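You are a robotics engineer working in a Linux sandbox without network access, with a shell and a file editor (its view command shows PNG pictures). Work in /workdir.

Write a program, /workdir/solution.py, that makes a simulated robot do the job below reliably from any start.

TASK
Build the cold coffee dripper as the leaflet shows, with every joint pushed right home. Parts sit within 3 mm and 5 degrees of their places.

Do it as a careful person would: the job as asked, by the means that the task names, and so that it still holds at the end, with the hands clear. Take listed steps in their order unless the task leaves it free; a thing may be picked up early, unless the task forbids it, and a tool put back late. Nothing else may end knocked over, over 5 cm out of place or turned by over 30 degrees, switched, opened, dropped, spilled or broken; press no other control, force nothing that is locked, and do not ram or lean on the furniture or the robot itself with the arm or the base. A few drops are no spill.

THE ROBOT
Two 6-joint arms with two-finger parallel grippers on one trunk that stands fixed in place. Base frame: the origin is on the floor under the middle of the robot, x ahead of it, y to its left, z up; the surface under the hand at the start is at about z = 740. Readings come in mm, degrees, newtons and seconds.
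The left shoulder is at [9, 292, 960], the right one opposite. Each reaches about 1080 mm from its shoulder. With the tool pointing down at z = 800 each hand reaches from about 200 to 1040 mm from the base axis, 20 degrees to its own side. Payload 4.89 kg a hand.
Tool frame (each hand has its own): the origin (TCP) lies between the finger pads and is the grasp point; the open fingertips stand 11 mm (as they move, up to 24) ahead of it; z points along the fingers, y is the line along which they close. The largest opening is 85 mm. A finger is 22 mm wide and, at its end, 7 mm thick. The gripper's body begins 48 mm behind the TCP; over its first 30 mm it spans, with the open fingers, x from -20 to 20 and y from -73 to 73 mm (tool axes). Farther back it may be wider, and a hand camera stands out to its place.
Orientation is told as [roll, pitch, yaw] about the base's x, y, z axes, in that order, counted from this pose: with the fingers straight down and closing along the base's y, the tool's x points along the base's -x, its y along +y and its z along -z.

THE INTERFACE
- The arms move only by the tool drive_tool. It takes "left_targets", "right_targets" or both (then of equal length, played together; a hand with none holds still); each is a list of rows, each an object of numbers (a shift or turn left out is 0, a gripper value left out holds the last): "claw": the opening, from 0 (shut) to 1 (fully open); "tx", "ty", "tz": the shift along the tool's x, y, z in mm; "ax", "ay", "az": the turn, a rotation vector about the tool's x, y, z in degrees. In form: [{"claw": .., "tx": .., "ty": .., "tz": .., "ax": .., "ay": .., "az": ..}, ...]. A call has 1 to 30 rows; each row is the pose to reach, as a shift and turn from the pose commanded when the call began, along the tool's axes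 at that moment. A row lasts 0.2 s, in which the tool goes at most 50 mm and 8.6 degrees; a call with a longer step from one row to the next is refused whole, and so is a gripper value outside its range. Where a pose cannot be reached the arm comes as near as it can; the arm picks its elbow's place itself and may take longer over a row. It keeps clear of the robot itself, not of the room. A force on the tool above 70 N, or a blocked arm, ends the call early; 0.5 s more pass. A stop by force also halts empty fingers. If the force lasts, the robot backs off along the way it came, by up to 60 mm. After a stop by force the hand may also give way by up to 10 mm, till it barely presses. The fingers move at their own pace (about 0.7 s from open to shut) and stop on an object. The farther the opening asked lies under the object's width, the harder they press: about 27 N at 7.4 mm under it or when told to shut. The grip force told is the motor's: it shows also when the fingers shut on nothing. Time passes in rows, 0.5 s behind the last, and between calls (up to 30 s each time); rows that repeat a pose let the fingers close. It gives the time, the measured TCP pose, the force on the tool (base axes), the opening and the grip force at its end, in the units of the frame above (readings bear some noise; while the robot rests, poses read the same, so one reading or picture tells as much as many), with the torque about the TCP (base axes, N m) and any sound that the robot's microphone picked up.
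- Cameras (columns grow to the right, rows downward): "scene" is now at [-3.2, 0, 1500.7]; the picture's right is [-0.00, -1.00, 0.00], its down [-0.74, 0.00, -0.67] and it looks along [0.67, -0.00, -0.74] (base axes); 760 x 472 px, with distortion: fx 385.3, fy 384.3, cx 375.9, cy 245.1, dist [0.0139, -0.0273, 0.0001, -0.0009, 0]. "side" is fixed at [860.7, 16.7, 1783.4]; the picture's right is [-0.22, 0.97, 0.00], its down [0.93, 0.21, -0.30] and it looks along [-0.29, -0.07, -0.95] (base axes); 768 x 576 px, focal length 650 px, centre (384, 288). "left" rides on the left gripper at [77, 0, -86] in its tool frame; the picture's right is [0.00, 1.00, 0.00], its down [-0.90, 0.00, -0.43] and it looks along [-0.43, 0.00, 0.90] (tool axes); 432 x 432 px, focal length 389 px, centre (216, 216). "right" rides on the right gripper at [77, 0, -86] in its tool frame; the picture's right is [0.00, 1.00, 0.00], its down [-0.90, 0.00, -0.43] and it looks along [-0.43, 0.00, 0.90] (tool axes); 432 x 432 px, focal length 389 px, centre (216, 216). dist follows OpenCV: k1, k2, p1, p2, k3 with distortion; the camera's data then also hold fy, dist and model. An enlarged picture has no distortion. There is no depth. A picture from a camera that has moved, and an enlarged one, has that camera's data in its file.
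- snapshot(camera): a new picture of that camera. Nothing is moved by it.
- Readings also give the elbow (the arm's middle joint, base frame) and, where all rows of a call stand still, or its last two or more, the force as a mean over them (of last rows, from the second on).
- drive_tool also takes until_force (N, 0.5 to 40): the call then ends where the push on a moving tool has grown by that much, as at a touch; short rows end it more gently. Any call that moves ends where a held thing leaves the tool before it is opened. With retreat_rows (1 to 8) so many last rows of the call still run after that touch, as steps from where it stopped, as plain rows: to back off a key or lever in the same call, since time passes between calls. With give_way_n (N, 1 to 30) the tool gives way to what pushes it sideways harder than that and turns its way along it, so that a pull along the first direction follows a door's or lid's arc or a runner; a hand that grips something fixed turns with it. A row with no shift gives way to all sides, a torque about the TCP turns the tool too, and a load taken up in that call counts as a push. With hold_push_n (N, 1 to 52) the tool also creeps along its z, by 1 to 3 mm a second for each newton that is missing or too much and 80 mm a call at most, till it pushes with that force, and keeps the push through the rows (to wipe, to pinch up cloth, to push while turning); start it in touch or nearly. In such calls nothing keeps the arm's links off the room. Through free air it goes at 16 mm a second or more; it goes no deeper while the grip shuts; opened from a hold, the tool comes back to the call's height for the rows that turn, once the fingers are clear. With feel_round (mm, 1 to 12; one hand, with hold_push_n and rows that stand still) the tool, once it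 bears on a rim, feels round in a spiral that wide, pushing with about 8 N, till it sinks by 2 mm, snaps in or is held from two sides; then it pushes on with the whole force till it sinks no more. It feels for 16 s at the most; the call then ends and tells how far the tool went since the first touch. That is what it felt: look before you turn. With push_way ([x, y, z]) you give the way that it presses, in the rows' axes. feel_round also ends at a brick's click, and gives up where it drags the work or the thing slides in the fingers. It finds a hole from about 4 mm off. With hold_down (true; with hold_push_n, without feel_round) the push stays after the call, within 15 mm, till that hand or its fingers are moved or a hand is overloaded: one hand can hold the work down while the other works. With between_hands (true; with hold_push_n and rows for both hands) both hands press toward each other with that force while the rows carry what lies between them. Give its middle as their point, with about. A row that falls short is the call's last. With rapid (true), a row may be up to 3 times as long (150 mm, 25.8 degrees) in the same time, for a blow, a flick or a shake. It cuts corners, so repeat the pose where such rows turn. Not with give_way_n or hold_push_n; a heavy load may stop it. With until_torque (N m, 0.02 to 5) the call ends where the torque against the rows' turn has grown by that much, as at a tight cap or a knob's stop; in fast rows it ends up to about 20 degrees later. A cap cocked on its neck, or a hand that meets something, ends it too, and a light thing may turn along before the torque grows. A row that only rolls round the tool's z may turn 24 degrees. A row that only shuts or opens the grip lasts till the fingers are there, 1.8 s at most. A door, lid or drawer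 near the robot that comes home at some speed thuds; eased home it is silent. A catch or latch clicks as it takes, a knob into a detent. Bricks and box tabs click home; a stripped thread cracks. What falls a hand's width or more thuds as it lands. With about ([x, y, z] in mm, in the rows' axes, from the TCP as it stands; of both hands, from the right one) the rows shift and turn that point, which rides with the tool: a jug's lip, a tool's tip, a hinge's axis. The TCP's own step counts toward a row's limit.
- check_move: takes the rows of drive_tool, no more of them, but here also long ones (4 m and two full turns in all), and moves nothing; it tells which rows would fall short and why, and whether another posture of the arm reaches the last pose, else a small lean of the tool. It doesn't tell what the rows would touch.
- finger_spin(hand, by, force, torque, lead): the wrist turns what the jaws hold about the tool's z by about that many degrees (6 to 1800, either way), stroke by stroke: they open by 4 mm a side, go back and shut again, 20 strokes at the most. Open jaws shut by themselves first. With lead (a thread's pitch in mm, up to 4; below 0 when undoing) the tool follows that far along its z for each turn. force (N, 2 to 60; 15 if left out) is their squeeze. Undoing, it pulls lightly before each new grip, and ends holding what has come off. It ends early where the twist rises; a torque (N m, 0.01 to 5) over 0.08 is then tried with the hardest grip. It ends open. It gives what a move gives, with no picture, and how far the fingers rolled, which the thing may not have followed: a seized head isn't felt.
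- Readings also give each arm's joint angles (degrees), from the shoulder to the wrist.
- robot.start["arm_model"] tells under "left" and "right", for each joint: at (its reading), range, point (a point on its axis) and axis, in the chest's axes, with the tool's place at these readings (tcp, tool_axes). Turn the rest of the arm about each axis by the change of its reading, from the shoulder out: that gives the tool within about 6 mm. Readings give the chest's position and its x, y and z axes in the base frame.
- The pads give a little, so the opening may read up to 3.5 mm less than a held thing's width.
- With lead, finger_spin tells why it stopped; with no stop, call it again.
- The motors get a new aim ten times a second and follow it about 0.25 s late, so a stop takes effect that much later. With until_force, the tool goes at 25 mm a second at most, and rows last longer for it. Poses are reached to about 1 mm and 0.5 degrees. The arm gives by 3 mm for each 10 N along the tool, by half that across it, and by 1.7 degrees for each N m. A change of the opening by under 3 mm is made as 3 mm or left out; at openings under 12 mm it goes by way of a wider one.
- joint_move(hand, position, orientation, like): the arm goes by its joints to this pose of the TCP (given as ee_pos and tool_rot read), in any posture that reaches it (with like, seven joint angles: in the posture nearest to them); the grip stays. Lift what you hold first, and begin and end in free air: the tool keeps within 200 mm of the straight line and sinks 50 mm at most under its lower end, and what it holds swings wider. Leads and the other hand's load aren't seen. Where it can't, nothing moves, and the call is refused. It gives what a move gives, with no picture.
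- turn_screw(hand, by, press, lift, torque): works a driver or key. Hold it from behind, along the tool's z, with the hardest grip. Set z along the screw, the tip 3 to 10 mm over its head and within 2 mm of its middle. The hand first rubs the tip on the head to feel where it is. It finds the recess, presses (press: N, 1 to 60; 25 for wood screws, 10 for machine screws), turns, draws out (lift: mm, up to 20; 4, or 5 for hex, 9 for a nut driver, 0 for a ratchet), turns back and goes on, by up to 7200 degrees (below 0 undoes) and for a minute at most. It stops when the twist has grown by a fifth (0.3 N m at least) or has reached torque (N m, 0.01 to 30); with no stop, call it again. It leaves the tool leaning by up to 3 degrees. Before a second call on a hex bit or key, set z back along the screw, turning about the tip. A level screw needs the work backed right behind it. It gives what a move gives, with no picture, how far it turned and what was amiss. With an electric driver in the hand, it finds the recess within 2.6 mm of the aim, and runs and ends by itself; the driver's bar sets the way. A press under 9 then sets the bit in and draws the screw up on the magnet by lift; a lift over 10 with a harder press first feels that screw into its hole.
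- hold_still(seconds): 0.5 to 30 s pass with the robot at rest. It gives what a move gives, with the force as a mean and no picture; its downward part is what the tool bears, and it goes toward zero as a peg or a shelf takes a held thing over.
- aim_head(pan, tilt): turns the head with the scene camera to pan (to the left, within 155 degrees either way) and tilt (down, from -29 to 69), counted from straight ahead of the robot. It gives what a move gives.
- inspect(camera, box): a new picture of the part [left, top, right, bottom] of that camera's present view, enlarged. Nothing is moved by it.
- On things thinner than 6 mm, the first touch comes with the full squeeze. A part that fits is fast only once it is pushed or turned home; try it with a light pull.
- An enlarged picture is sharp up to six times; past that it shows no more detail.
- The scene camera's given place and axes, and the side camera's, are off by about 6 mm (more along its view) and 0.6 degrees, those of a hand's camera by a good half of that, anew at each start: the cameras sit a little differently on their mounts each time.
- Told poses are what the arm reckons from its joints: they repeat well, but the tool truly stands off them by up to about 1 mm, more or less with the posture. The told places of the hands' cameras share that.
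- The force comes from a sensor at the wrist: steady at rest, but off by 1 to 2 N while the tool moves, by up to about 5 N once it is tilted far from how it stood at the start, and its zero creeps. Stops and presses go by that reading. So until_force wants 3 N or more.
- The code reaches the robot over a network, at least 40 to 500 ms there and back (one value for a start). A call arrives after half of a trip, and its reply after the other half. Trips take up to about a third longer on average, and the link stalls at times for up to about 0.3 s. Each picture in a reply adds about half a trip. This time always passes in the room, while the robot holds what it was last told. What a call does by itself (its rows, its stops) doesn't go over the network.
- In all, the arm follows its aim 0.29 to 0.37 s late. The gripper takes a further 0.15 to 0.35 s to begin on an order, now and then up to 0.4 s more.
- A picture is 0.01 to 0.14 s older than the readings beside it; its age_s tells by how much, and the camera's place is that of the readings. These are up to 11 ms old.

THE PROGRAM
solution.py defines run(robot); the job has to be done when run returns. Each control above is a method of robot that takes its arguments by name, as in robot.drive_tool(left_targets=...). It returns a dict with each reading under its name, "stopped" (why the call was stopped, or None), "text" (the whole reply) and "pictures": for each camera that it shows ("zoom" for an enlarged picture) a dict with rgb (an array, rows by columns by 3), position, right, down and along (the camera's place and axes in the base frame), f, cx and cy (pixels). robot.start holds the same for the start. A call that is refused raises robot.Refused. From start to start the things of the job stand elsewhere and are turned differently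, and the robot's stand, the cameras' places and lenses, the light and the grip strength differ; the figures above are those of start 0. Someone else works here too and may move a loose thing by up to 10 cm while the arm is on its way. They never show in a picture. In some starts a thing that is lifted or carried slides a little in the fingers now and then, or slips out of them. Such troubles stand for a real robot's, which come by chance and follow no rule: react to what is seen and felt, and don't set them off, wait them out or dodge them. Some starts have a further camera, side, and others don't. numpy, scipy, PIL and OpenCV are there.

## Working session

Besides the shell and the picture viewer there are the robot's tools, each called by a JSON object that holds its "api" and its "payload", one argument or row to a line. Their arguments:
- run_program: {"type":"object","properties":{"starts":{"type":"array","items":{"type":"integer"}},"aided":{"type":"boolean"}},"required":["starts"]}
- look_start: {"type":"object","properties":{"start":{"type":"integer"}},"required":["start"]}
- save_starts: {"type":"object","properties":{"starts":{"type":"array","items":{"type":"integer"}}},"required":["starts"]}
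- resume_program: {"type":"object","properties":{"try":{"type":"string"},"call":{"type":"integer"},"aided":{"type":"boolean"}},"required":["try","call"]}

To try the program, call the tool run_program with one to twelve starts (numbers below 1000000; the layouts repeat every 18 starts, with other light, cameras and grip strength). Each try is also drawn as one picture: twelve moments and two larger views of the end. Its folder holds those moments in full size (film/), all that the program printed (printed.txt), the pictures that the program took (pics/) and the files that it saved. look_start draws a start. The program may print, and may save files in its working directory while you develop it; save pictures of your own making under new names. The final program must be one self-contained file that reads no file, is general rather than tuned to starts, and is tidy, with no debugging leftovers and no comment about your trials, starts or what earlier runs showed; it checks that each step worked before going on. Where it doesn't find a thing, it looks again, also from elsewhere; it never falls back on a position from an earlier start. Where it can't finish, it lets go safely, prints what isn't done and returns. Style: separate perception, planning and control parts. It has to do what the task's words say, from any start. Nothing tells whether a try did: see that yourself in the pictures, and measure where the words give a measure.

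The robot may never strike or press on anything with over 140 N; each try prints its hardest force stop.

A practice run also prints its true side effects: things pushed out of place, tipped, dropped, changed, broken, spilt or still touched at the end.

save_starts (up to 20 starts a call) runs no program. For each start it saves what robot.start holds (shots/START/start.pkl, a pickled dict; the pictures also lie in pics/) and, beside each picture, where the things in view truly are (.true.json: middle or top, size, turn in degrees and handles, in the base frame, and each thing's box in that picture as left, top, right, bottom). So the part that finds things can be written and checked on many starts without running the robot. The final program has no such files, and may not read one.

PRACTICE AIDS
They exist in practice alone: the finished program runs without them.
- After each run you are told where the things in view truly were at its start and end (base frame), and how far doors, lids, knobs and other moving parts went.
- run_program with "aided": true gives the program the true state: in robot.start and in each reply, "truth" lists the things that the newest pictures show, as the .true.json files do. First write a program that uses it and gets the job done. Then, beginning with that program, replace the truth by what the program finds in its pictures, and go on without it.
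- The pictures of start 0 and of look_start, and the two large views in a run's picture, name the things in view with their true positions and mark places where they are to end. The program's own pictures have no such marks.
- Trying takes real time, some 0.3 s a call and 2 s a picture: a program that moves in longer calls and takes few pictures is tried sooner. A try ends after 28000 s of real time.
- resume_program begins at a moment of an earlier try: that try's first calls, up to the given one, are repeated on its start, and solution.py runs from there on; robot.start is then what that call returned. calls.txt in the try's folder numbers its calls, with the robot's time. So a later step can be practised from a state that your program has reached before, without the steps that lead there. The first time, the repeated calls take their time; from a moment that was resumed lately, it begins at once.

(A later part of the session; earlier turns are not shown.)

```bash
cd /workdir && cut -c1-190 runs/019_start23/log.txt | sed -n 20,110p
```

```text
 171.4 c73 plan beaker L cost 2.9 lean 0 w 58 tooltilt 0 open 85
 182.3 c76 recheck beaker 0.89 at [571.8  48.8 786.1] tilt 0.2 err [-0.2 -0.2  0.1] true tilt 0 moved [ 0.1 -0.  -0.2]
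 187.3 c79 recheck beaker 0.82 at [571.4  49.  786.1] tilt 0.2 err [-0.6 -0.   0.1] true tilt 0 moved [-0.4  0.2 -0.3]
 190.0 c80 gripped beaker 57.2 36.0 [-0.7  0.3  0.5]
 194.7 c83 slide slid 0.74 fast 0.74 [-0.1 -0.2  0.4  0.   0.1  0. ]
 194.7 c83 held beaker w 57.2 sup 0.74 slid [ 0.1 -0.2  0.1  0.   0.1  0. ]
 194.7 c83 align 0.95 [-0.   0.3  0.1] yaw 0.3
 196.9 c84 hover beaker off [ 0.  -0.5 20.1] [-0.1 -0.1  0.3] F [-0.7  0.1 -0.8] w 57.2 | 
 200.0 c85 touch beaker off [ 0.2 -0.1  4.3] [-0.1 -0.1  0.3] F [-0.9 -0.1  0.7] w 57.2 | 
 202.4 c86 push beaker off [ 0.4 -0.1  0.6] [-0.3  0.   0.4] F [-5.1  1.9 18.5] w 57.2 | 
 204.9 c87 opened at [696.8  84.7 825.3] w 71.6 F [ 0.  -0.6  0.1]
 215.2 c93 align 0.85 [ 0.1  0.1 -0.1] yaw 0.0
 215.2 c93 tower beaker 0.71 off [ 0.5 -0.2  0.3  0.2  0.2] at [696.7  84.6 802.5] tilt 0.2 err [-0.3  0.6 -0.5] true tilt 0
 226.6 c97 felt beaker off [ 0.3 -0.7  1.4] [-0.2  0.1 -0.3] F [-0.2  0.5  0.7] w 0.0 | 
 229.1 c98 pressed beaker off [ 1.6 -0.8  0. ] [ 0.1 -1.  -0.2] F [-12.6   6.5  51.3] w 0.0 | 
 241.7 c105 align 0.78 [-0.2 -0.2  0.2] yaw -0.1
 241.7 c105 tower beaker 0.70 off [ 0.4 -0.3 -0.8  0.   0.4] at [696.5  84.4 801.7] tilt 0.4 err [-0.5  0.4 -0.3] true tilt 0
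 250.1 c109 measure right tall upright 0.93 at [680.  336.5 808. ] tilt 0.2 err [-0.   0.5  1. ] true tilt 0 moved [-0.8  0.4  0.5]
 250.1 c109 plan right tall upright L cost 3.0 lean 0 w 56 tooltilt 0 open 83
 256.7 c112 recheck right tall upright 0.90 at [680.3 336.4 807.9] tilt 0.3 err [0.3 0.4 0.9] true tilt 0 moved [ 0.2 -0.1 -0. ]
 261.7 c115 recheck right tall upright 0.90 at [680.6 336.4 807.8] tilt 0.3 err [0.6 0.4 0.8] true tilt 0 moved [ 0.4  0.1 -0.1]
 264.4 c116 gripped right tall upright 56.0 37.0 [ 0.1 -0.7  0.7]
 270.1 c119 slide slid 0.86 fast 0.83 [-0.6 -0.3  0.6 -0.1  0.3 -0. ]
 270.1 c119 held right tall upright w 56.0 sup 0.83 slid [-0.1 -0.2  0.  -0.   0.1 -0. ]
 270.1 c119 align 0.75 [ 0.2  0.1 -0. ] yaw -0.0
 272.1 c120 DROP right tall upright low [ 0.   0.  25.5]
 277.8 c124 hover right tall upright off [ 0.2 -0.3 25.9] [-0.1  0.1  0.1] F [-1.   0.1  0.2] w 56.0 | 
 279.4 c125 touch right tall upright off [ 0.3 -0.6 24.7] [-0.1  0.1  0. ] F [-0.5  0.1 -0.4] w 56.0 | 
 281.9 c126 push right tall upright off [ 0.6 -1.  23. ] [ 0.3  0.6 -0. ] F [-2.   0.9 20.6] w 56.0 | 
 281.9 c127 slide slid 0.77 fast 0.25 [ 8.9  0.1 17.8 -0.4 -7.5 -0.1]
 281.9 c127 held right tall upright w 56.0 sup 0.77 slid [ 8.9  0.1 17.8 -0.4 -7.5 -0.1]
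 284.5 c128 opened at [693.1  22.1 878.1] w 69.9 F [0.  0.5 0. ]
 294.4 c134 align 0.81 [-0.  -0.2 -0.4] yaw 0.1
 294.4 c134 tower right tall upright 0.87 off [0.1 0.3 5.4 5.4 0.4 0.1] at [693.   17.8 821.2] tilt 5.5 err [ 0.  -0.2  0.2] true tilt 6
 306.0 c138 felt right tall upright off [ 0.  -0.2 -0.2] [-0.1 -0.1  0.2] F [-1.  -0.1  1.3] w 0.0 | 
 308.5 c139 pressed right tall upright off [ 1.6 -0.  -1.4] [-1.  -0.   0.2] F [-4.9  4.  46.8] w 0.0 | 
 320.3 c146 align 0.84 [-0.1 -0.2  0.2] yaw 0.0
 320.3 c146 tower right tall upright 0.88 off [ 0.2  0.1  3.5  4.4  0.6 -1.2] at [693.1  18.3 819.6] tilt 4.5 err [ 0.1 -0.7  0.6] true tilt 4
 330.9 c150 felt right tall upright off [-0.3 -0.1 -0. ] [ 0.1 -0.  -0.2] F [-0.8  0.6  0.6] w 0.0 | 
 333.3 c151 pressed right tall upright off [ 0.9  0.4 -1.5] [-0.5  0.3 -0.2] F [-7.3  6.  46. ] w 0.0 | 
 345.0 c158 align 0.84 [0.2 0.4 0.1] yaw -0.0
 345.0 c158 tower right tall upright 0.86 off [ 0.1  0.2  1.2  3.4  1.  -1.1] at [693.8  19.8 817.4] tilt 3.6 err [ 0.8 -0.2  0.4] true tilt 3
 353.7 c162 measure left tall upright 0.94 at [684.  406.1 807.4] tilt 0.1 err [0.  0.1 0.4] true tilt 0 moved [-1.4 -0.3  0.7]
 353.7 c162 plan left tall upright L cost 3.0 lean 0 w 56 tooltilt 0 open 83
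 363.3 c166 recheck left tall upright 0.81 at [684.5 406.1 807.4] tilt 0.1 err [0.5 0.1 0.4] true tilt 0 moved [ 0.4  0.1 -0. ]
 368.4 c169 recheck left tall upright 0.91 at [684.5 406.2 807.3] tilt 0.1 err [0.5 0.2 0.3] true tilt 0 moved [-0.   0.2 -0.1]
 371.2 c170 gripped left tall upright 56.0 37.2 [-0.9 -0.2  0.6]
 376.5 c173 slide slid 0.84 fast 0.82 [ 0.3 -0.3 -0.6 -0.3  0.  -0. ]
 376.5 c173 held left tall upright w 56.0 sup 0.82 slid [-0.2 -0.2 -0.1 -0.2  0.2  0. ]
 376.5 c173 align 0.90 [ 0.1 -0.5  0. ] yaw -0.0
 378.9 c174 hover left tall upright off [-0.3  0.6 25.9] [-0.1  0.4  0.1] F [ 0.2  0.  -0.8] w 56.0 | 
 382.1 c175 touch left tall upright off [0.3 0.5 7.7] [-0.  -0.   0.1] F [ 0.1  0.2 -2. ] w 56.0 | 
 384.5 c176 push left tall upright off [ 0.2  0.4 -0.3] [-0.  -0.1  0.1] F [-5.9  1.9 21.7] w 56.0 | 
 386.4 c177 opened at [700.2 146.  854.8] w 70.9 F [-0.5  0.2  0.3]
 396.9 c183 align 0.85 [-0.1  0.1 -0.4] yaw 0.0
 396.9 c183 tower left tall upright 0.83 off [ 0.3  0.4  0.4  0.4 -0.   0.6] at [700.  146.4 816.4] tilt 0.4 err [-0.   0.4  0.4] true tilt 0
 407.7 c187 felt left tall upright off [-0.3 -0.3 -0.5] [-0.   0.1  0.1] F [-0.2 -0.2  0.9] w 0.0 | 
 410.2 c188 pressed left tall upright off [-0.4 -0.5 -0.8] [-0.6  0.1  0.1] F [-10.7   2.2  49.1] w 0.0 | 
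 422.0 c195 align 0.79 [0.  0.1 0.1] yaw 0.0
 422.0 c195 tower left tall upright 0.84 off [ 0.2 -0.1  0.3  0.1 -0.1 -0.1] at [699.8 146.3 816.5] tilt 0.1 err [-0.2  0.3  0.5] true tilt 0
 430.3 c199 measure wide plank 0.97 at [860.4 241.6 756.2] tilt 0.2 err [ 0.4 -0.4  0.2] true tilt 0 moved [ 1.5  0.8 -1.7]
 430.3 c199 plan wide plank L cost 3.7 lean 0 w 58 tooltilt 0 open 85
 439.2 c202 recheck wide plank 0.94 at [860.4 241.6 756.4] tilt 0.2 err [ 0.4 -0.4  0.4] true tilt 0 moved [-0.  0. -0.]
 444.2 c205 recheck wide plank 0.97 at [860.  241.6 756.4] tilt 0.2 err [ 0.  -0.4  0.4] true tilt 0 moved [-0.3  0.  -0.1]
 446.9 c206 gripped wide plank 58.0 36.7 [-0.3  0.4  0.3]
 452.3 c209 slide slid 0.95 fast 0.95 [-0.  -0.2  0.2  0.  -0.2  0. ]
 452.3 c209 held wide plank w 58.0 sup 0.95 slid [ 0.  -0.2  0.1  0.  -0.1  0. ]
 452.3 c209 align 0.83 [-0.1 -0.2 -0. ] yaw -0.0
 454.5 c210 hover wide plank off [ 0.1  0.2 25.9] [ 0.3 -0.1  0. ] F [-0.1  0.1 -0.1] w 58.0 | 
 456.4 c211 DROP wide plank low [-0.   0.  16.1]
 462.8 c215 touch wide plank off [ 0.1  0.1 16.4] [-0.2 -0.1  0. ] F [-0.5  0.7 -0.1] w 58.0 | 
 465.2 c216 push wide plank off [ 0.5 -0.7 13.1] [-0.1  0.2  0.2] F [-4.7 -0.4 21.8] w 58.0 | 
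 465.2 c217 slide slid 0.95 fast 0.82 [-0.1 -0.1  1.4  0.1 -0.4 -0. ]
 465.2 c217 held wide plank w 58.0 sup 0.95 slid [-0.1 -0.1  1.4  0.1 -0.4 -0. ]
 482.9 c218 push wide plank off [ 2.4 -1.6 11. ] [0.1 0.4 1.1] F [-0.4 -0.6  7.4] w 58.0 | the left tool went since the first touch: [1.8, -1.0, -1.9]
 482.9 c219 slide slid 0.92 fast 0.88 [-0.5  0.  -0.1  0.1  1.6 -0.1]
 482.9 c219 held wide plank w 58.0 sup 0.92 slid [-0.5  0.  -0.1  0.1  1.6 -0.1]
 486.8 c222 slide slid 0.95 fast 0.17 [-6.7 -0.   3.9 -0.1 27.  -0. ]
 486.8 c222 held wide plank w 58.0 sup 0.95 slid [-6.7 -0.   3.9 -0.1 27.  -0. ]
 490.2 c224 slide slid 0.92 fast 0.90 [-0.2  0.   0.4  0.1  0.   0. ]
 490.2 c224 held wide plank w 58.0 sup 0.90 slid [-0.1 -0.   0.1  0.   0.1  0. ]
 490.2 c224 align 0.77 [ 0.9 -3.2  0. ] yaw -0.0
 492.4 c225 hover wide plank off [-0.9  0.3 23.8] [-0.  -0.2  0.2] F [0.3 0.3 0.7] w 58.0 | 
 495.1 c226 touch wide plank off [-0.5  0.4 10.8] [0.  0.2 0.1] F [0.4 0.4 0.9] w 58.0 | 
 497.6 c227 push wide plank off [ 0.2 -0.3  8.4] [-0.  -0.4  0. ] F [-3.3 -0.4 20.8] w 58.0 | 
 499.4 c228 opened at [699.   86.6 892.4] w 72.0 F [ 0.2 -0.4  0.7]
 509.0 c234 align 0.60 [ 0.   1.9 -0.6] yaw 0.1
 509.0 c234 tower wide plank 0.77 off [ 0.7 -1.8  9.9  1.8  0.8 -0.1] at [698.6  77.6 876.2] tilt 1.9 err [ 0.6 -0.4  0.2] true tilt 2
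 519.4 c238 felt wide plank off [-0.2 -0.1 -1.8] [ 0.1 -0.1  0.1] F [-1.1 -0.1  1.7] w 0.0 | 
 521.8 c239 pressed wide plank off [-0.4 -1.8 -9.5] [-0.6  0.3  0.1] F [-9.6 -1.5 47.9] w 0.0 | 
 531.2 c244 felt wide plank off [-0.6 -0.   1.8] [-0.   0.2  0.2] F [ 0.  -0.6  0.5] w 0.0 | 
```

```bash
cd /workdir && grep -n -i "tank" runs/019_start19/log.txt | cut -c1-190 | head -5; awk '/plan tank/{f=1} f' runs/019_start19/log.txt | cut -c1-200 | head -70
```

```text
14: 100.9 c60 find usual_attitudes tank 0.72 at [ 706.7 -146.7  792.6] tilt 0.4 err [-0.3  0.3  0.6] true tilt 0
118: 524.4 c278 find check tank 0.72 at [ 707.3 -146.9  792.5] tilt 0.6 err [0.3 0.1 0.5] true tilt 0
197: 856.1 c459 find check tank 0.76 at [ 707.2 -146.8  792.5] tilt 0.3 err [0.2 0.2 0.5] true tilt 0
212: 947.2 c503 measure tank 0.89 at [ 707.1 -146.5  792. ] tilt 0.2 err [ 0.1  0.5 -0. ] true tilt 0 moved [-0.1  0.4 -0.5]
213: 947.2 c503 plan tank R cost 3.2 lean 0 w 58 tooltilt 0 open 85
 947.2 c503 plan tank R cost 3.2 lean 0 w 58 tooltilt 0 open 85
 953.4 c505 recheck tank 0.91 at [ 707.1 -146.2  792.4] tilt 0.2 err [0.1 0.8 0.4] true tilt 0 moved [-0.   0.2 -0.2]
 958.2 c508 recheck tank 0.87 at [ 707.2 -146.5  792.3] tilt 0.2 err [0.2 0.5 0.3] true tilt 0 moved [ 0.1 -0.3 -0.3]
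 960.6 c509 gripped tank 57.7 37.6 [0.1 0.7 0.5]
 966.6 c512 slide slid 0.84 fast 0.79 [-0.4  0.2  1.1  0.4 -0.1 -0. ]
 966.6 c512 held tank w 57.7 sup 0.84 slid [-0.4  0.2  1.1  0.4 -0.1 -0. ]
 966.6 c512 align 0.94 [-0.3 -0.4 -0. ] yaw -0.0
 968.2 c513 DROP tank hover [ 0.3  0.1 33.6]
 975.6 c518 slip at [ 543.1   96.7 1045.2] w 5.7 F [-1.7  3.3  0.5]
 975.6 c518 hover tank off [-0.5  1.  33.4] [-0.5  0.1  0.1] F [-1.7  3.3  0.5] w 5.7 | 
 977.1 c519 touch tank off [-1.   1.7 31.4] [-1.  -0.   0.2] F [-1.2  2.7 -0.2] w 5.2 | 
 979.5 c520 push tank off [-0.7  2.4 26.6] [-0.4 -0.6  0.3] F [-3.1  6.2 20.6] w 4.7 | 
 979.5 c521 slide slid 0.28 fast 0.17 [20.   0.7 39.9 -0.5 12.6  0.1]
 979.5 c521 held tank w 4.7 sup 0.28 slid [20.   0.7 39.9 -0.5 12.6  0.1]
 996.9 c522 push tank off [-1.1  2.4 26.9] [-0.1 -0.3  1.3] F [-2.6  4.   7.5] w 4.7 | the right tool went since the first touch: [0.2, 0.3, 0.6]
 996.9 c523 slide slid 0.28 fast 0.16 [19.7  0.3 37.7 -0.3  8.9  0. ]
 996.9 c523 held tank w 4.7 sup 0.28 slid [19.7  0.3 37.7 -0.3  8.9  0. ]
1001.3 c527 slide slid 0.29 fast 0.17 [18.1  0.1 32.7  0.  16.7  0. ]
1001.3 c527 held tank w 4.7 sup 0.29 slid [18.1  0.1 32.7  0.  16.7  0. ]
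1003.3 c529 slide slid 0.26 fast 0.19 [21.1  0.3 39.9 -0.1  5.9  0. ]
1003.3 c529 held tank w 4.7 sup 0.26 slid [21.1  0.3 39.9 -0.1  5.9  0. ]
1005.3 c531 slide slid 0.26 fast 0.18 [20.7  0.3 30.3 -0.1 -0.5  0.1]
1005.3 c531 held tank w 4.7 sup 0.26 slid [20.7  0.3 30.3 -0.1 -0.5  0.1]
1007.2 c533 slide slid 0.29 fast 0.16 [21.1  0.2 29.6 -0.  -0.   0.1]
1007.2 c533 held tank w 4.7 sup 0.29 slid [21.1  0.2 29.6 -0.  -0.   0.1]
1007.2 c533 PRINT Trouble with the tank: it cannot be made out in the fingers.
1011.7 c535 slide slid 0.21 fast 0.12 [-21.   -0.1  37.7   0.  -27.8   0. ]
1011.7 c535 held tank w 4.7 sup 0.21 slid [-21.   -0.1  37.7   0.  -27.8   0. ]
1016.7 c538 opened at [ 706.1 -146.8  846.7] w 18.7 F [0.2 0.1 0.2]
1026.8 c544 measure tank 0.89 at [ 699.9 -171.4  791.9] tilt 0.1 err [-0.1 -0.4 -0.1] true tilt 0 moved [ -7.1 -24.8 -26.3]
1040.3 c548 measure tank 0.90 at [ 700.1 -171.2  791.8] tilt 0.2 err [ 0.1 -0.2 -0.2] true tilt 0 moved [ 0.3  0.3 -0.8]
1040.3 c548 plan tank R cost 3.1 lean 0 w 58 tooltilt 0 open 85
1044.2 c550 recheck tank 0.90 at [ 699.9 -171.4  792.4] tilt 0.3 err [-0.1 -0.4  0.4] true tilt 0 moved [-0.2 -0.3 -0.2]
1048.9 c553 recheck tank 0.87 at [ 699.9 -171.3  792.3] tilt 0.2 err [-0.1 -0.3  0.3] true tilt 0 moved [-0.1  0.1 -0.4]
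1051.2 c554 gripped tank 57.2 37.5 [-0.1  0.2  0.7]
1057.2 c557 slide slid 0.83 fast 0.83 [ 0.   0.1  0.6 -0.1  0.1  0. ]
1057.2 c557 held tank w 57.2 sup 0.83 slid [ 0.2  0.1  0.2 -0.   0.1  0. ]
1057.2 c557 align 0.20 [0.6 2.2 0. ] yaw 0.0
1062.7 c559 relocate 0.69 here 0.75 [ 1.  -0.6 -0.4  0.  -0.  -0.3]
1069.0 c561 slide slid 0.84 fast 0.82 [-0.2  0.   0.4 -0.  -0.   0. ]
1069.0 c561 held tank w 57.2 sup 0.82 slid [-0.1  0.   0.1 -0.   0.   0. ]
1069.0 c561 align 0.22 [0.4 2.2 0. ] yaw -0.0
1071.1 c562 hover tank off [ 0.2  0.2 26.6] [-0.2 -0.2 -0. ] F [ 0.1  0.  -0.2] w 57.2 | 
1072.9 c563 touch tank off [-0.   0.2 22.1] [-0.3 -0.2 -0. ] F [0.6 0.3 1.7] w 57.2 | 
1075.2 c564 push tank off [ 0.5  0.5 19.4] [-1.1 -0.4 -0. ] F [-0.7 -1.  20.6] w 57.2 | 
1075.2 c565 slide slid 0.80 fast 0.68 [-0.7 -0.2 -0.2 -0.5  2.   0. ]
1075.2 c565 held tank w 57.2 sup 0.80 slid [-0.7 -0.2 -0.2 -0.5  2.   0. ]
1084.2 c566 push tank off [-1.   4.2 10.2] [ 1.1 -0.8 -0. ] F [ 0.1 -0.3  2.5] w 56.7 | the right tool went since the first touch: [-1.5, 3.5, -9.3] stopped in row 8 (right hand): it sank and bears ag
1084.2 c567 slide slid 0.83 fast 0.59 [-0.7 -0.  -1.3 -0.2  2.1  0. ]
1084.2 c567 held tank w 56.7 sup 0.83 slid [-0.7 -0.  -1.3 -0.2  2.1  0. ]
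1087.8 c570 slide slid 0.85 fast 0.83 [-0.3 -0.   0.3 -0.1 -0.1  0. ]
1087.8 c570 held tank w 56.7 sup 0.83 slid [-0.1 -0.   0.  -0.1 -0.   0. ]
1087.8 c570 align 0.95 [0.2 1.3 0.1] yaw 0.1
1089.7 c571 hover tank off [ 0.4 -0.  26.2] [-0.   0.   0.1] F [0.3 0.1 0.2] w 56.7 | 
1092.9 c572 touch tank off [0.6 0.2 7.4] [-0.  -0.1  0.2] F [ 0.4  0.1 -1.2] w 56.7 | 
1095.2 c573 push tank off [ 0.5  0.4 -0.4] [-0.  -0.3  0.1] F [-1.2  0.3 19.5] w 56.7 | 
1097.4 c574 opened at [ 544.    98.2 1009.2] w 71.5 F [-0.2  1.   1. ]
1106.6 c580 align 0.90 [0.2 0.1 0.3] yaw -0.0
1106.6 c580 tower tank 0.86 off [ 0.5  0.3 -0.6  0.  -0.3] at [545.1  97.8 983.1] tilt 0.3 err [ 0.1 -0.2 -0.9] true tilt 0
1117.4 c584 felt tank off [0.1 0.1 1. ] [ 0.   0.1 -0.1] F [0.  0.3 1.6] w 0.0 | 
1119.7 c585 pressed tank off [ 0.2  0.9 -0. ] [-0.  -0.5 -0.1] F [-1.4 -1.3 47.2] w 0.0 | 
1131.9 c592 align 0.96 [ 0.1 -0.3 -0.4] yaw -0.1
1131.9 c592 tower tank 0.85 off [ 0.3  0.1 -0.6  0.  -0.3] at [545.   97.3 982.7] tilt 0.3 err [ 0.   0.3 -0.3] true tilt 0
1140.4 c596 measure lid 0.92 at [ 407.2 -113.6  761.1] tilt 20.9 err [0.2 0.4 0.1] true tilt 21 moved [-0.3  0.1 -0.5]
1140.4 c596 plan lid R cost 3.9 lean 12 w 18 tooltilt 9 open 45
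1145.8 c599 recheck lid 0.91 at [ 406.9 -113.3  761.3] tilt 20.9 err [-0.1  0.7  0.3] true tilt 21 moved [-0.3  0.2 -0. ]
1150.5 c602 recheck lid 0.89 at [ 407.2 -113.4  761.4] tilt 20.9 err [0.2 0.6 0.4] true tilt 21 moved [ 0.3 -0.1  0. ]
1152.1 c603 gripped lid 17.7 37.9 [-0.1  0.2  1.3]
1158.5 c606 slide slid 0.76 fast 0.75 [ 0.1  0.1 -0.4 -0.   0.3 -0. ]
1158.5 c606 held lid w 17.7 sup 0.75 slid [ 0.   0.1  0.  -0.  -0.  -0. ]
```

```bash
cd /workdir && cat src/c_perception.py; cat dev/hook_exp.py; ls dev
```

```text
# ======================================================================================
# Perception
# ======================================================================================

DIRECTIONS = 8
FIXED = 1e-4  # the spread of an unknown that is not to change


class View:
    """A picture with its pinhole camera. A hand's picture also knows the tool's pose."""

    def __init__(self, picture, camera, tool=None, opening=None):
        self.rgb, self.camera, self.tool = picture["rgb"], camera, tool
        self.focal = picture["f"]
        self.centre = np.array([picture["cx"], picture["cy"]]) - 0.5
        self.size = np.array(self.rgb.shape[1::-1])
        self.image = cv2.GaussianBlur(np.sqrt(self.rgb.astype(np.float32) + 8), (0, 0), 0.8)
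        self.grain = float(np.median(np.linalg.norm(np.diff(self.image[::3], axis=1), axis=2)))
        self.blind = np.ones(self.rgb.shape[:2], np.uint8)
        self.blind[4:-4, 4:-4] = 0
        if tool is not None:
            for corners in self._finger_boxes(opening):
                self.cover(self.blind, apply(tool, corners))

    @staticmethod
    def _finger_boxes(opening):
        inner, tip = opening / 2, fingertip(opening)
        for side in (-1, 1):
            yield grid((-12, 12), side * (inner + np.array([-1, 8.5])), (tip - 39, tip + 1.5))
            yield grid((-9, 9), side * (inner + np.array([5, 18])), (tip - 39, tip - 5))
            yield np.vstack([grid((-20, 20), side * (inner + np.array([0, 31])), (tip - 52, tip - 39)),
                             grid((-20, 20), (side * 8, side * 72), (-65,))])

    @property
    def eye(self):
        return self.camera[:3, 3]

    def pixels(self, points):
        """The picture's (column, row) of points in the camera's frame."""
        return points[..., :2] / np.maximum(points[..., 2:], 1) * self.focal + self.centre

    def project(self, points):
        return self.pixels(apply(inverse(self.camera), points))

    def cover(self, mask, points, margin=2):
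        """Mark in the mask where the convex hull of the points shows."""
        outline = cv2.convexHull(np.clip(self.project(points), -2e4, 2e4).round().astype(np.int32))
        cv2.fillConvexPoly(mask, outline, 1)
        cv2.polylines(mask, [outline], True, 1, 2 * margin)

    def cover_body(self, mask, body):
        """Mark in the mask where the body shows; of the board, only its edges."""
        lines = body.shape.lines if body.shape is BOARD else [body.shape.hull]
        for points in (apply(body.pose, line) for line in lines):
            if apply(inverse(self.camera), points)[:, 2].min() > 20:
                self.cover(mask, points, margin=round(1 + 1.5 * self.scale_at(points.mean(axis=0))))

    def scale_at(self, point):
        """Pixels to the mm."""
        return self.focal / max(apply(inverse(self.camera), point)[2], 100)

    def frames(self, points):
        """Which points lie within the picture's frame."""
        pixels = self.project(points)
        return ((pixels > 0) & (pixels < self.size)).all(axis=-1)

    @cached_property
    def edge_layers(self):
        """For each direction across an edge, how clearly each pixel shows one, from 0 to 1."""
        rows, columns = np.mgrid[-5:6, -5:6]
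        slopes, rises = [], []
        for angle in np.arange(DIRECTIONS) * np.pi / DIRECTIONS:
            across = columns * np.cos(angle) + rows * np.sin(angle)
            along = rows * np.cos(angle) - columns * np.sin(angle)
            kernel = across * np.exp(-0.5 * (across / 0.7) ** 2 - 0.5 * (along / 2.2) ** 2)
            slope = np.linalg.norm(cv2.filter2D(self.image, -1, kernel / np.sum(kernel * across)), axis=2)
            slopes.append(slope)
            rises.append(slope - cv2.erode(slope, ((np.abs(along) < 0.6) & (np.abs(across) < 3.6)).astype(np.uint8)))
        slopes, rises = np.array(slopes), np.maximum(np.array(rises) - (self.grain + 0.015), 0)
        return (slopes > 0.85 * slopes.max(axis=0)) * rises / (rises + 0.05 + self.grain)

    def shows(self, pixels):
        column, row = np.clip(pixels.round(), 0, self.size - 1).astype(int).T
        return self.blind[row, column] == 0

    def crossings(self, pixels, normals, reach):
        """Offsets (px) and weights of the sharp edges that cross each normal within reach."""
        offsets = np.arange(-round(reach) - 4, round(reach) + 4.1, 0.5)
        along = normals[:, ::-1] * (-1, 1)
        profiles = 0
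        for step in (-3, -1.5, 0, 1.5, 3):
            at = ((pixels + step * along)[:, None] + normals[:, None] * offsets[:, None]).astype(np.float32)
            profiles += cv2.remap(self.image, at, None, cv2.INTER_LINEAR, borderMode=cv2.BORDER_REPLICATE) / 5
        slope = np.linalg.norm(profiles[:, 2:] - profiles[:, :-2], axis=2)
        window = np.ones((1, 13), np.uint8)
        highest, lowest = cv2.dilate(slope, window)[:, 1:-1], cv2.erode(slope, window)[:, 1:-1]
        before, here, after = slope[:, :-2], slope[:, 1:-1], slope[:, 2:]
        rise = np.maximum(here - lowest - (1.5 * self.grain + 0.015), 0)
        peaks = (here >= before) & (here > after) & (here > 0.3 * highest)
        exact = offsets[2:-2] + 0.25 * (before - after) / np.minimum(before - 2 * here + after, -1e-6)
        return exact, peaks * rise / (rise + 0.08 + self.grain)


def project_edges(view, placed, points, tangents):
    """Pixels and unit normals of edge points; `placed` is their frame's pose before the camera."""
    pixels = view.pixels(apply(placed, points))
    along = unit(view.pixels(apply(placed, points + 0.1 * tangents)) - pixels)
    return pixels, along[:, ::-1] * (1, -1)


def unhidden(points, eye, others):
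    """Which points none of the other bodies hides from the eye."""
    seen = np.ones(len(points), bool)
    if len(points):
        middle = points.mean(axis=0)
        spread = np.linalg.norm(points - middle, axis=1).max()
        for body in others:
            off_sight = np.linalg.norm(np.cross(body.middle - eye, unit(middle - eye)))
            if off_sight < spread + body.shape.radius:
                seen &= ~body.hides(points, eye)
    return seen


class Sighting:
    """A shape in one view. `placing` gives its pose before the camera for a vector of unknowns."""

    def __init__(self, shape, view, placing, others=()):
        self.shape, self.view, self.placing, self.others = shape, view, placing, others

    def match(self, unknowns, reach):
        """Collect the picture's edges within reach (mm) of the shape's; False if few are in sight."""
        view, placed = self.view, self.placing(unknowns)
        self.scale = view.focal / max(apply(placed, self.shape.middle)[2], 50)
        gap = 2.5 if self.shape.radius < 150 else 10
        points, tangents = self.shape.edges(inverse(placed)[:3, 3], gap)
        pixels, normals = project_edges(view, placed, points, tangents)
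        keep = view.shows(pixels) & unhidden(apply(view.camera @ placed, points), view.eye, self.others)
        self.points, self.pixels, self.normals = points[keep], pixels[keep], normals[keep]
        if keep.sum() < 12:
            return False
        self.offsets, self.weights = view.crossings(self.pixels, self.normals, reach * self.scale)
        self.matched_at = unknowns.copy()
        self.slopes = np.array([self.moved(unknowns + 0.01 * axis) / 0.01 for axis in np.eye(len(unknowns))]).T
        return True

    def moved(self, unknowns):
        """How far (px) each edge point lies along its normal from where it was matched."""
        pixels = self.view.pixels(apply(self.placing(unknowns), self.points))
        return np.sum((pixels - self.pixels) * self.normals, axis=1)

    def pull(self, unknowns, blur):
        """The normal equations that draw the edge points to the edges within about blur (mm)."""
        width = max(blur * self.scale, 0.7)
        misses = self.offsets - (self.slopes @ (unknowns - self.matched_at))[:, None]
        kernel = self.weights * np.exp(-0.5 * (misses / width) ** 2)
        total = kernel.sum(axis=1)
        weighted = self.slopes.T * (total / (total + 0.3) / (3 * width) ** 2)
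        return weighted @ self.slopes, weighted @ ((kernel * misses).sum(axis=1) / (total + 1e-9))

    def hits(self, unknowns):
        """For each edge point, how well the picture bears it out, from 0 to 1."""
        near = np.abs(self.offsets - self.moved(unknowns)[:, None]) < max(0.5 * self.scale, 1.0)
        return np.minimum((self.weights * near).max(axis=1) * 2, 1)


def adjust(sightings, spread, reach):
    """The unknowns, expected within `spread` of zero, that lay the shapes' edges on the pictures'.

    Also gives the hits of each sighting that is in sight.
    """
    unknowns, stiffness = np.zeros(len(spread)), np.diag(1 / np.square(spread))
    for stage in (reach, reach / 2, 1.0):
        active = [sighting for sighting in sightings if sighting.match(unknowns, stage * 1.3)]
        for blur in np.geomspace(stage * 0.6, stage * 0.25, 7):
            pulls = [sighting.pull(unknowns, blur) for sighting in active]
            unknowns = unknowns + np.linalg.solve(stiffness + sum(p[0] for p in pulls),
                                                  sum(p[1] for p in pulls) - stiffness @ unknowns)
    return unknowns, [sighting.hits(unknowns) for sighting in active]


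@dataclass
class Fit:
    """A measured pose, the move from the guess to it, and the share of edges that are borne out."""
    pose: np.ndarray
    move: np.ndarray
    support: float


def support_of(hits):
    return float(sum(h.sum() for h in hits) / (sum(len(h) for h in hits) + 10))


def fit(bodies, views, spread, others=(), reach=3.0, frame=None):
    """Refine the first body's pose; the rest move along with it.

    They may shift and turn by about `spread` in `frame`, else about the first one's middle.
    """
    frame = shift(*bodies[0].middle) if frame is None else frame

    def placing(view, body):
        outer, inner = inverse(view.camera) @ frame, inverse(frame) @ body.pose
        return lambda unknowns: outer @ twist(unknowns) @ inner

    sightings = [Sighting(body.shape, view, placing(view, body), [o for o in (*others, *bodies) if o is not body])
                 for view in views for body in bodies]
    unknowns, hits = adjust(sightings, spread, reach)
    move = frame @ twist(unknowns) @ inverse(frame)
    return Fit(move @ bodies[0].pose, move, support_of(hits))


def calibrate_hand(views, base_pose, mount):
    """The camera's pose on the tool, and the base's Fit, from views of the base out of several poses."""
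    def placing(view):
        outer = inverse(view.tool) @ base_pose
        return lambda x: inverse(mount @ twist(x[4:])) @ outer @ twist([*x[:3], 0, 0, x[3]])

    sightings = [Sighting(BASE, view, placing(view)) for view in views]
    unknowns, hits = adjust(sightings, (10, 10, 3, 2, 5, 5, 5, 0.5, 0.5, 0.5), reach=6.0)
    measured = base_pose @ twist([*unknowns[:3], 0, 0, unknowns[3]])
    return mount @ twist(unknowns[4:]), Fit(measured, measured @ inverse(base_pose), support_of(hits))


class EdgeMap:
    """For each pixel and direction, whether a view shows an edge near it that no known body explains."""

    def __init__(self, view, tolerance, known):
        self.view = view
        covered = view.blind.copy()
        for body in known:
            view.cover_body(covered, body)
        radius = max(1, round(tolerance))
        disc = cv2.getStructuringElement(cv2.MORPH_ELLIPSE, (2 * radius + 1,) * 2)
        self.open = 1 - covered
        near = np.array([cv2.GaussianBlur(cv2.dilate(layer * self.open, disc), (0, 0), radius / 2)
                         for layer in view.edge_layers])
        self.near = (near - 0.4 * np.roll(near, DIRECTIONS // 2, axis=0)) * self.open

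    def cells(self, points):
        """The (rows, columns) at which points in the camera's frame show."""
        column, row = np.moveaxis(np.clip(self.view.pixels(points) + 0.5, 0, self.view.size - 1).astype(int), -1, 0)
        return row, column

    def clutter(self, places, radius):
        """The mean edge strength within radius (px) of each place, and how much of that is in sight."""
        cells, box = self.cells(apply(inverse(self.view.camera), places)), (2 * round(radius) + 1,) * 2
        return [cv2.blur(layer, box, borderType=cv2.BORDER_CONSTANT)[cells]
                for layer in (self.near.max(axis=0), self.open.astype(np.float32))]

    def score(self, shape, start, shifts):
        """For each shift of the start pose, the edges' summed strength and how many are in sight."""
        into = inverse(self.view.camera)
        placed = into @ shift(*shifts.mean(axis=0)) @ start
        points, tangents = shape.edges(inverse(placed)[:3, 3], 6 if shape.radius < 150 else 20)
        normals = project_edges(self.view, placed, points, tangents)[1]
        layers = np.round(np.arctan2(normals[:, 1], normals[:, 0]) / np.pi * DIRECTIONS).astype(int) % DIRECTIONS
        row, column = self.cells(apply(into @ start, points).astype(np.float32)
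                                 + (shifts @ into[:3, :3].T).astype(np.float32)[:, None])
        return self.near[layers, row, column].sum(axis=1), self.open[row, column].sum(axis=1)


def edge_maps(views, near, tolerance, known=()):
    """The views' EdgeMaps with a tolerance in mm, as it shows at the point `near`."""
    return [EdgeMap(view, tolerance * view.scale_at(near), known) for view in views]


def likely_poses(shape, trials, maps, count, apart):
    """The poses that match best and differ by `apart` (mm). A trial is a pose and shifts of it."""
    matches = []
    for start, shifts in trials:
        sums = [edge_map.score(shape, start, shifts) for edge_map in maps
                if edge_map.view.frames(apply(start, shape.middle) + shifts).any()]
        if sums:
            strength, in_sight = np.sum(sums, axis=0)
            scores = strength / (in_sight + 25)
            matches += [(scores[i], shift(*shifts[i]) @ start) for i in np.argsort(-scores)[:3]]
    chosen = []
    for _, match in sorted(matches, key=lambda scored: -scored[0]):
        if all(shape.difference(match, other) > apart for other in chosen):
            chosen.append(match)
            if len(chosen) == count:
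                break
    return chosen


def best_fit(shape, guesses, views, spread, others=(), frame=None, allowed=None):
    fits = [fit([Body(shape, guess)], views, spread, others, frame=frame) for guess in guesses]
    return max(filter(allowed, fits), key=lambda found: found.support, default=Fit(None, None, 0.0))
import pickle
def note(*a): pass
def run(robot):
    b=Builder(robot); h=b.hands[0]; b.park(b.hands[1]); b.park(h); b.head.face(0,35); out=[]
    for yaw,op in ((90,85),(0,85),(90,40),(0,40),(0,0)):
        T=shift(520,0,1000)@turn(y=35)@turn(z=yaw)@POINTING_DOWN
        h.set_opening(op); h.move(T)
        v=b.head.look(apply(T,grid((-130,130),(-130,130),(30,-200))))
        out.append((v.rgb,v.camera,v.focal,v.centre,h.pose,h.opening))
    pickle.dump(out,open('g.pkl','wb'))
build.py
cal.pkl
cal0.pkl
core0.py
ed.py
hook_drop.py
hook_exp.py
hook_log.py
hook_scatter.py
hook_survey.py
lib.py
mont.py
probe_lib.py
show.py
sol.py
src_v1
src_v2
src_v3
sum.py
t1.py
t10.py
t11.py
t12.py
t13.py
t14.py
t15.py
t16.py
t17.py
t18.py
t19.py
t2.py
t20.py
t21.py
t22.py
t23.py
t24.py
t25.py
t26.py
t27.py
t28.py
t29.py
t3.py
t30.py
t31.py
t32.py
t33.py
t34.py
t4.py
t5.py
t6.py
t7.py
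```

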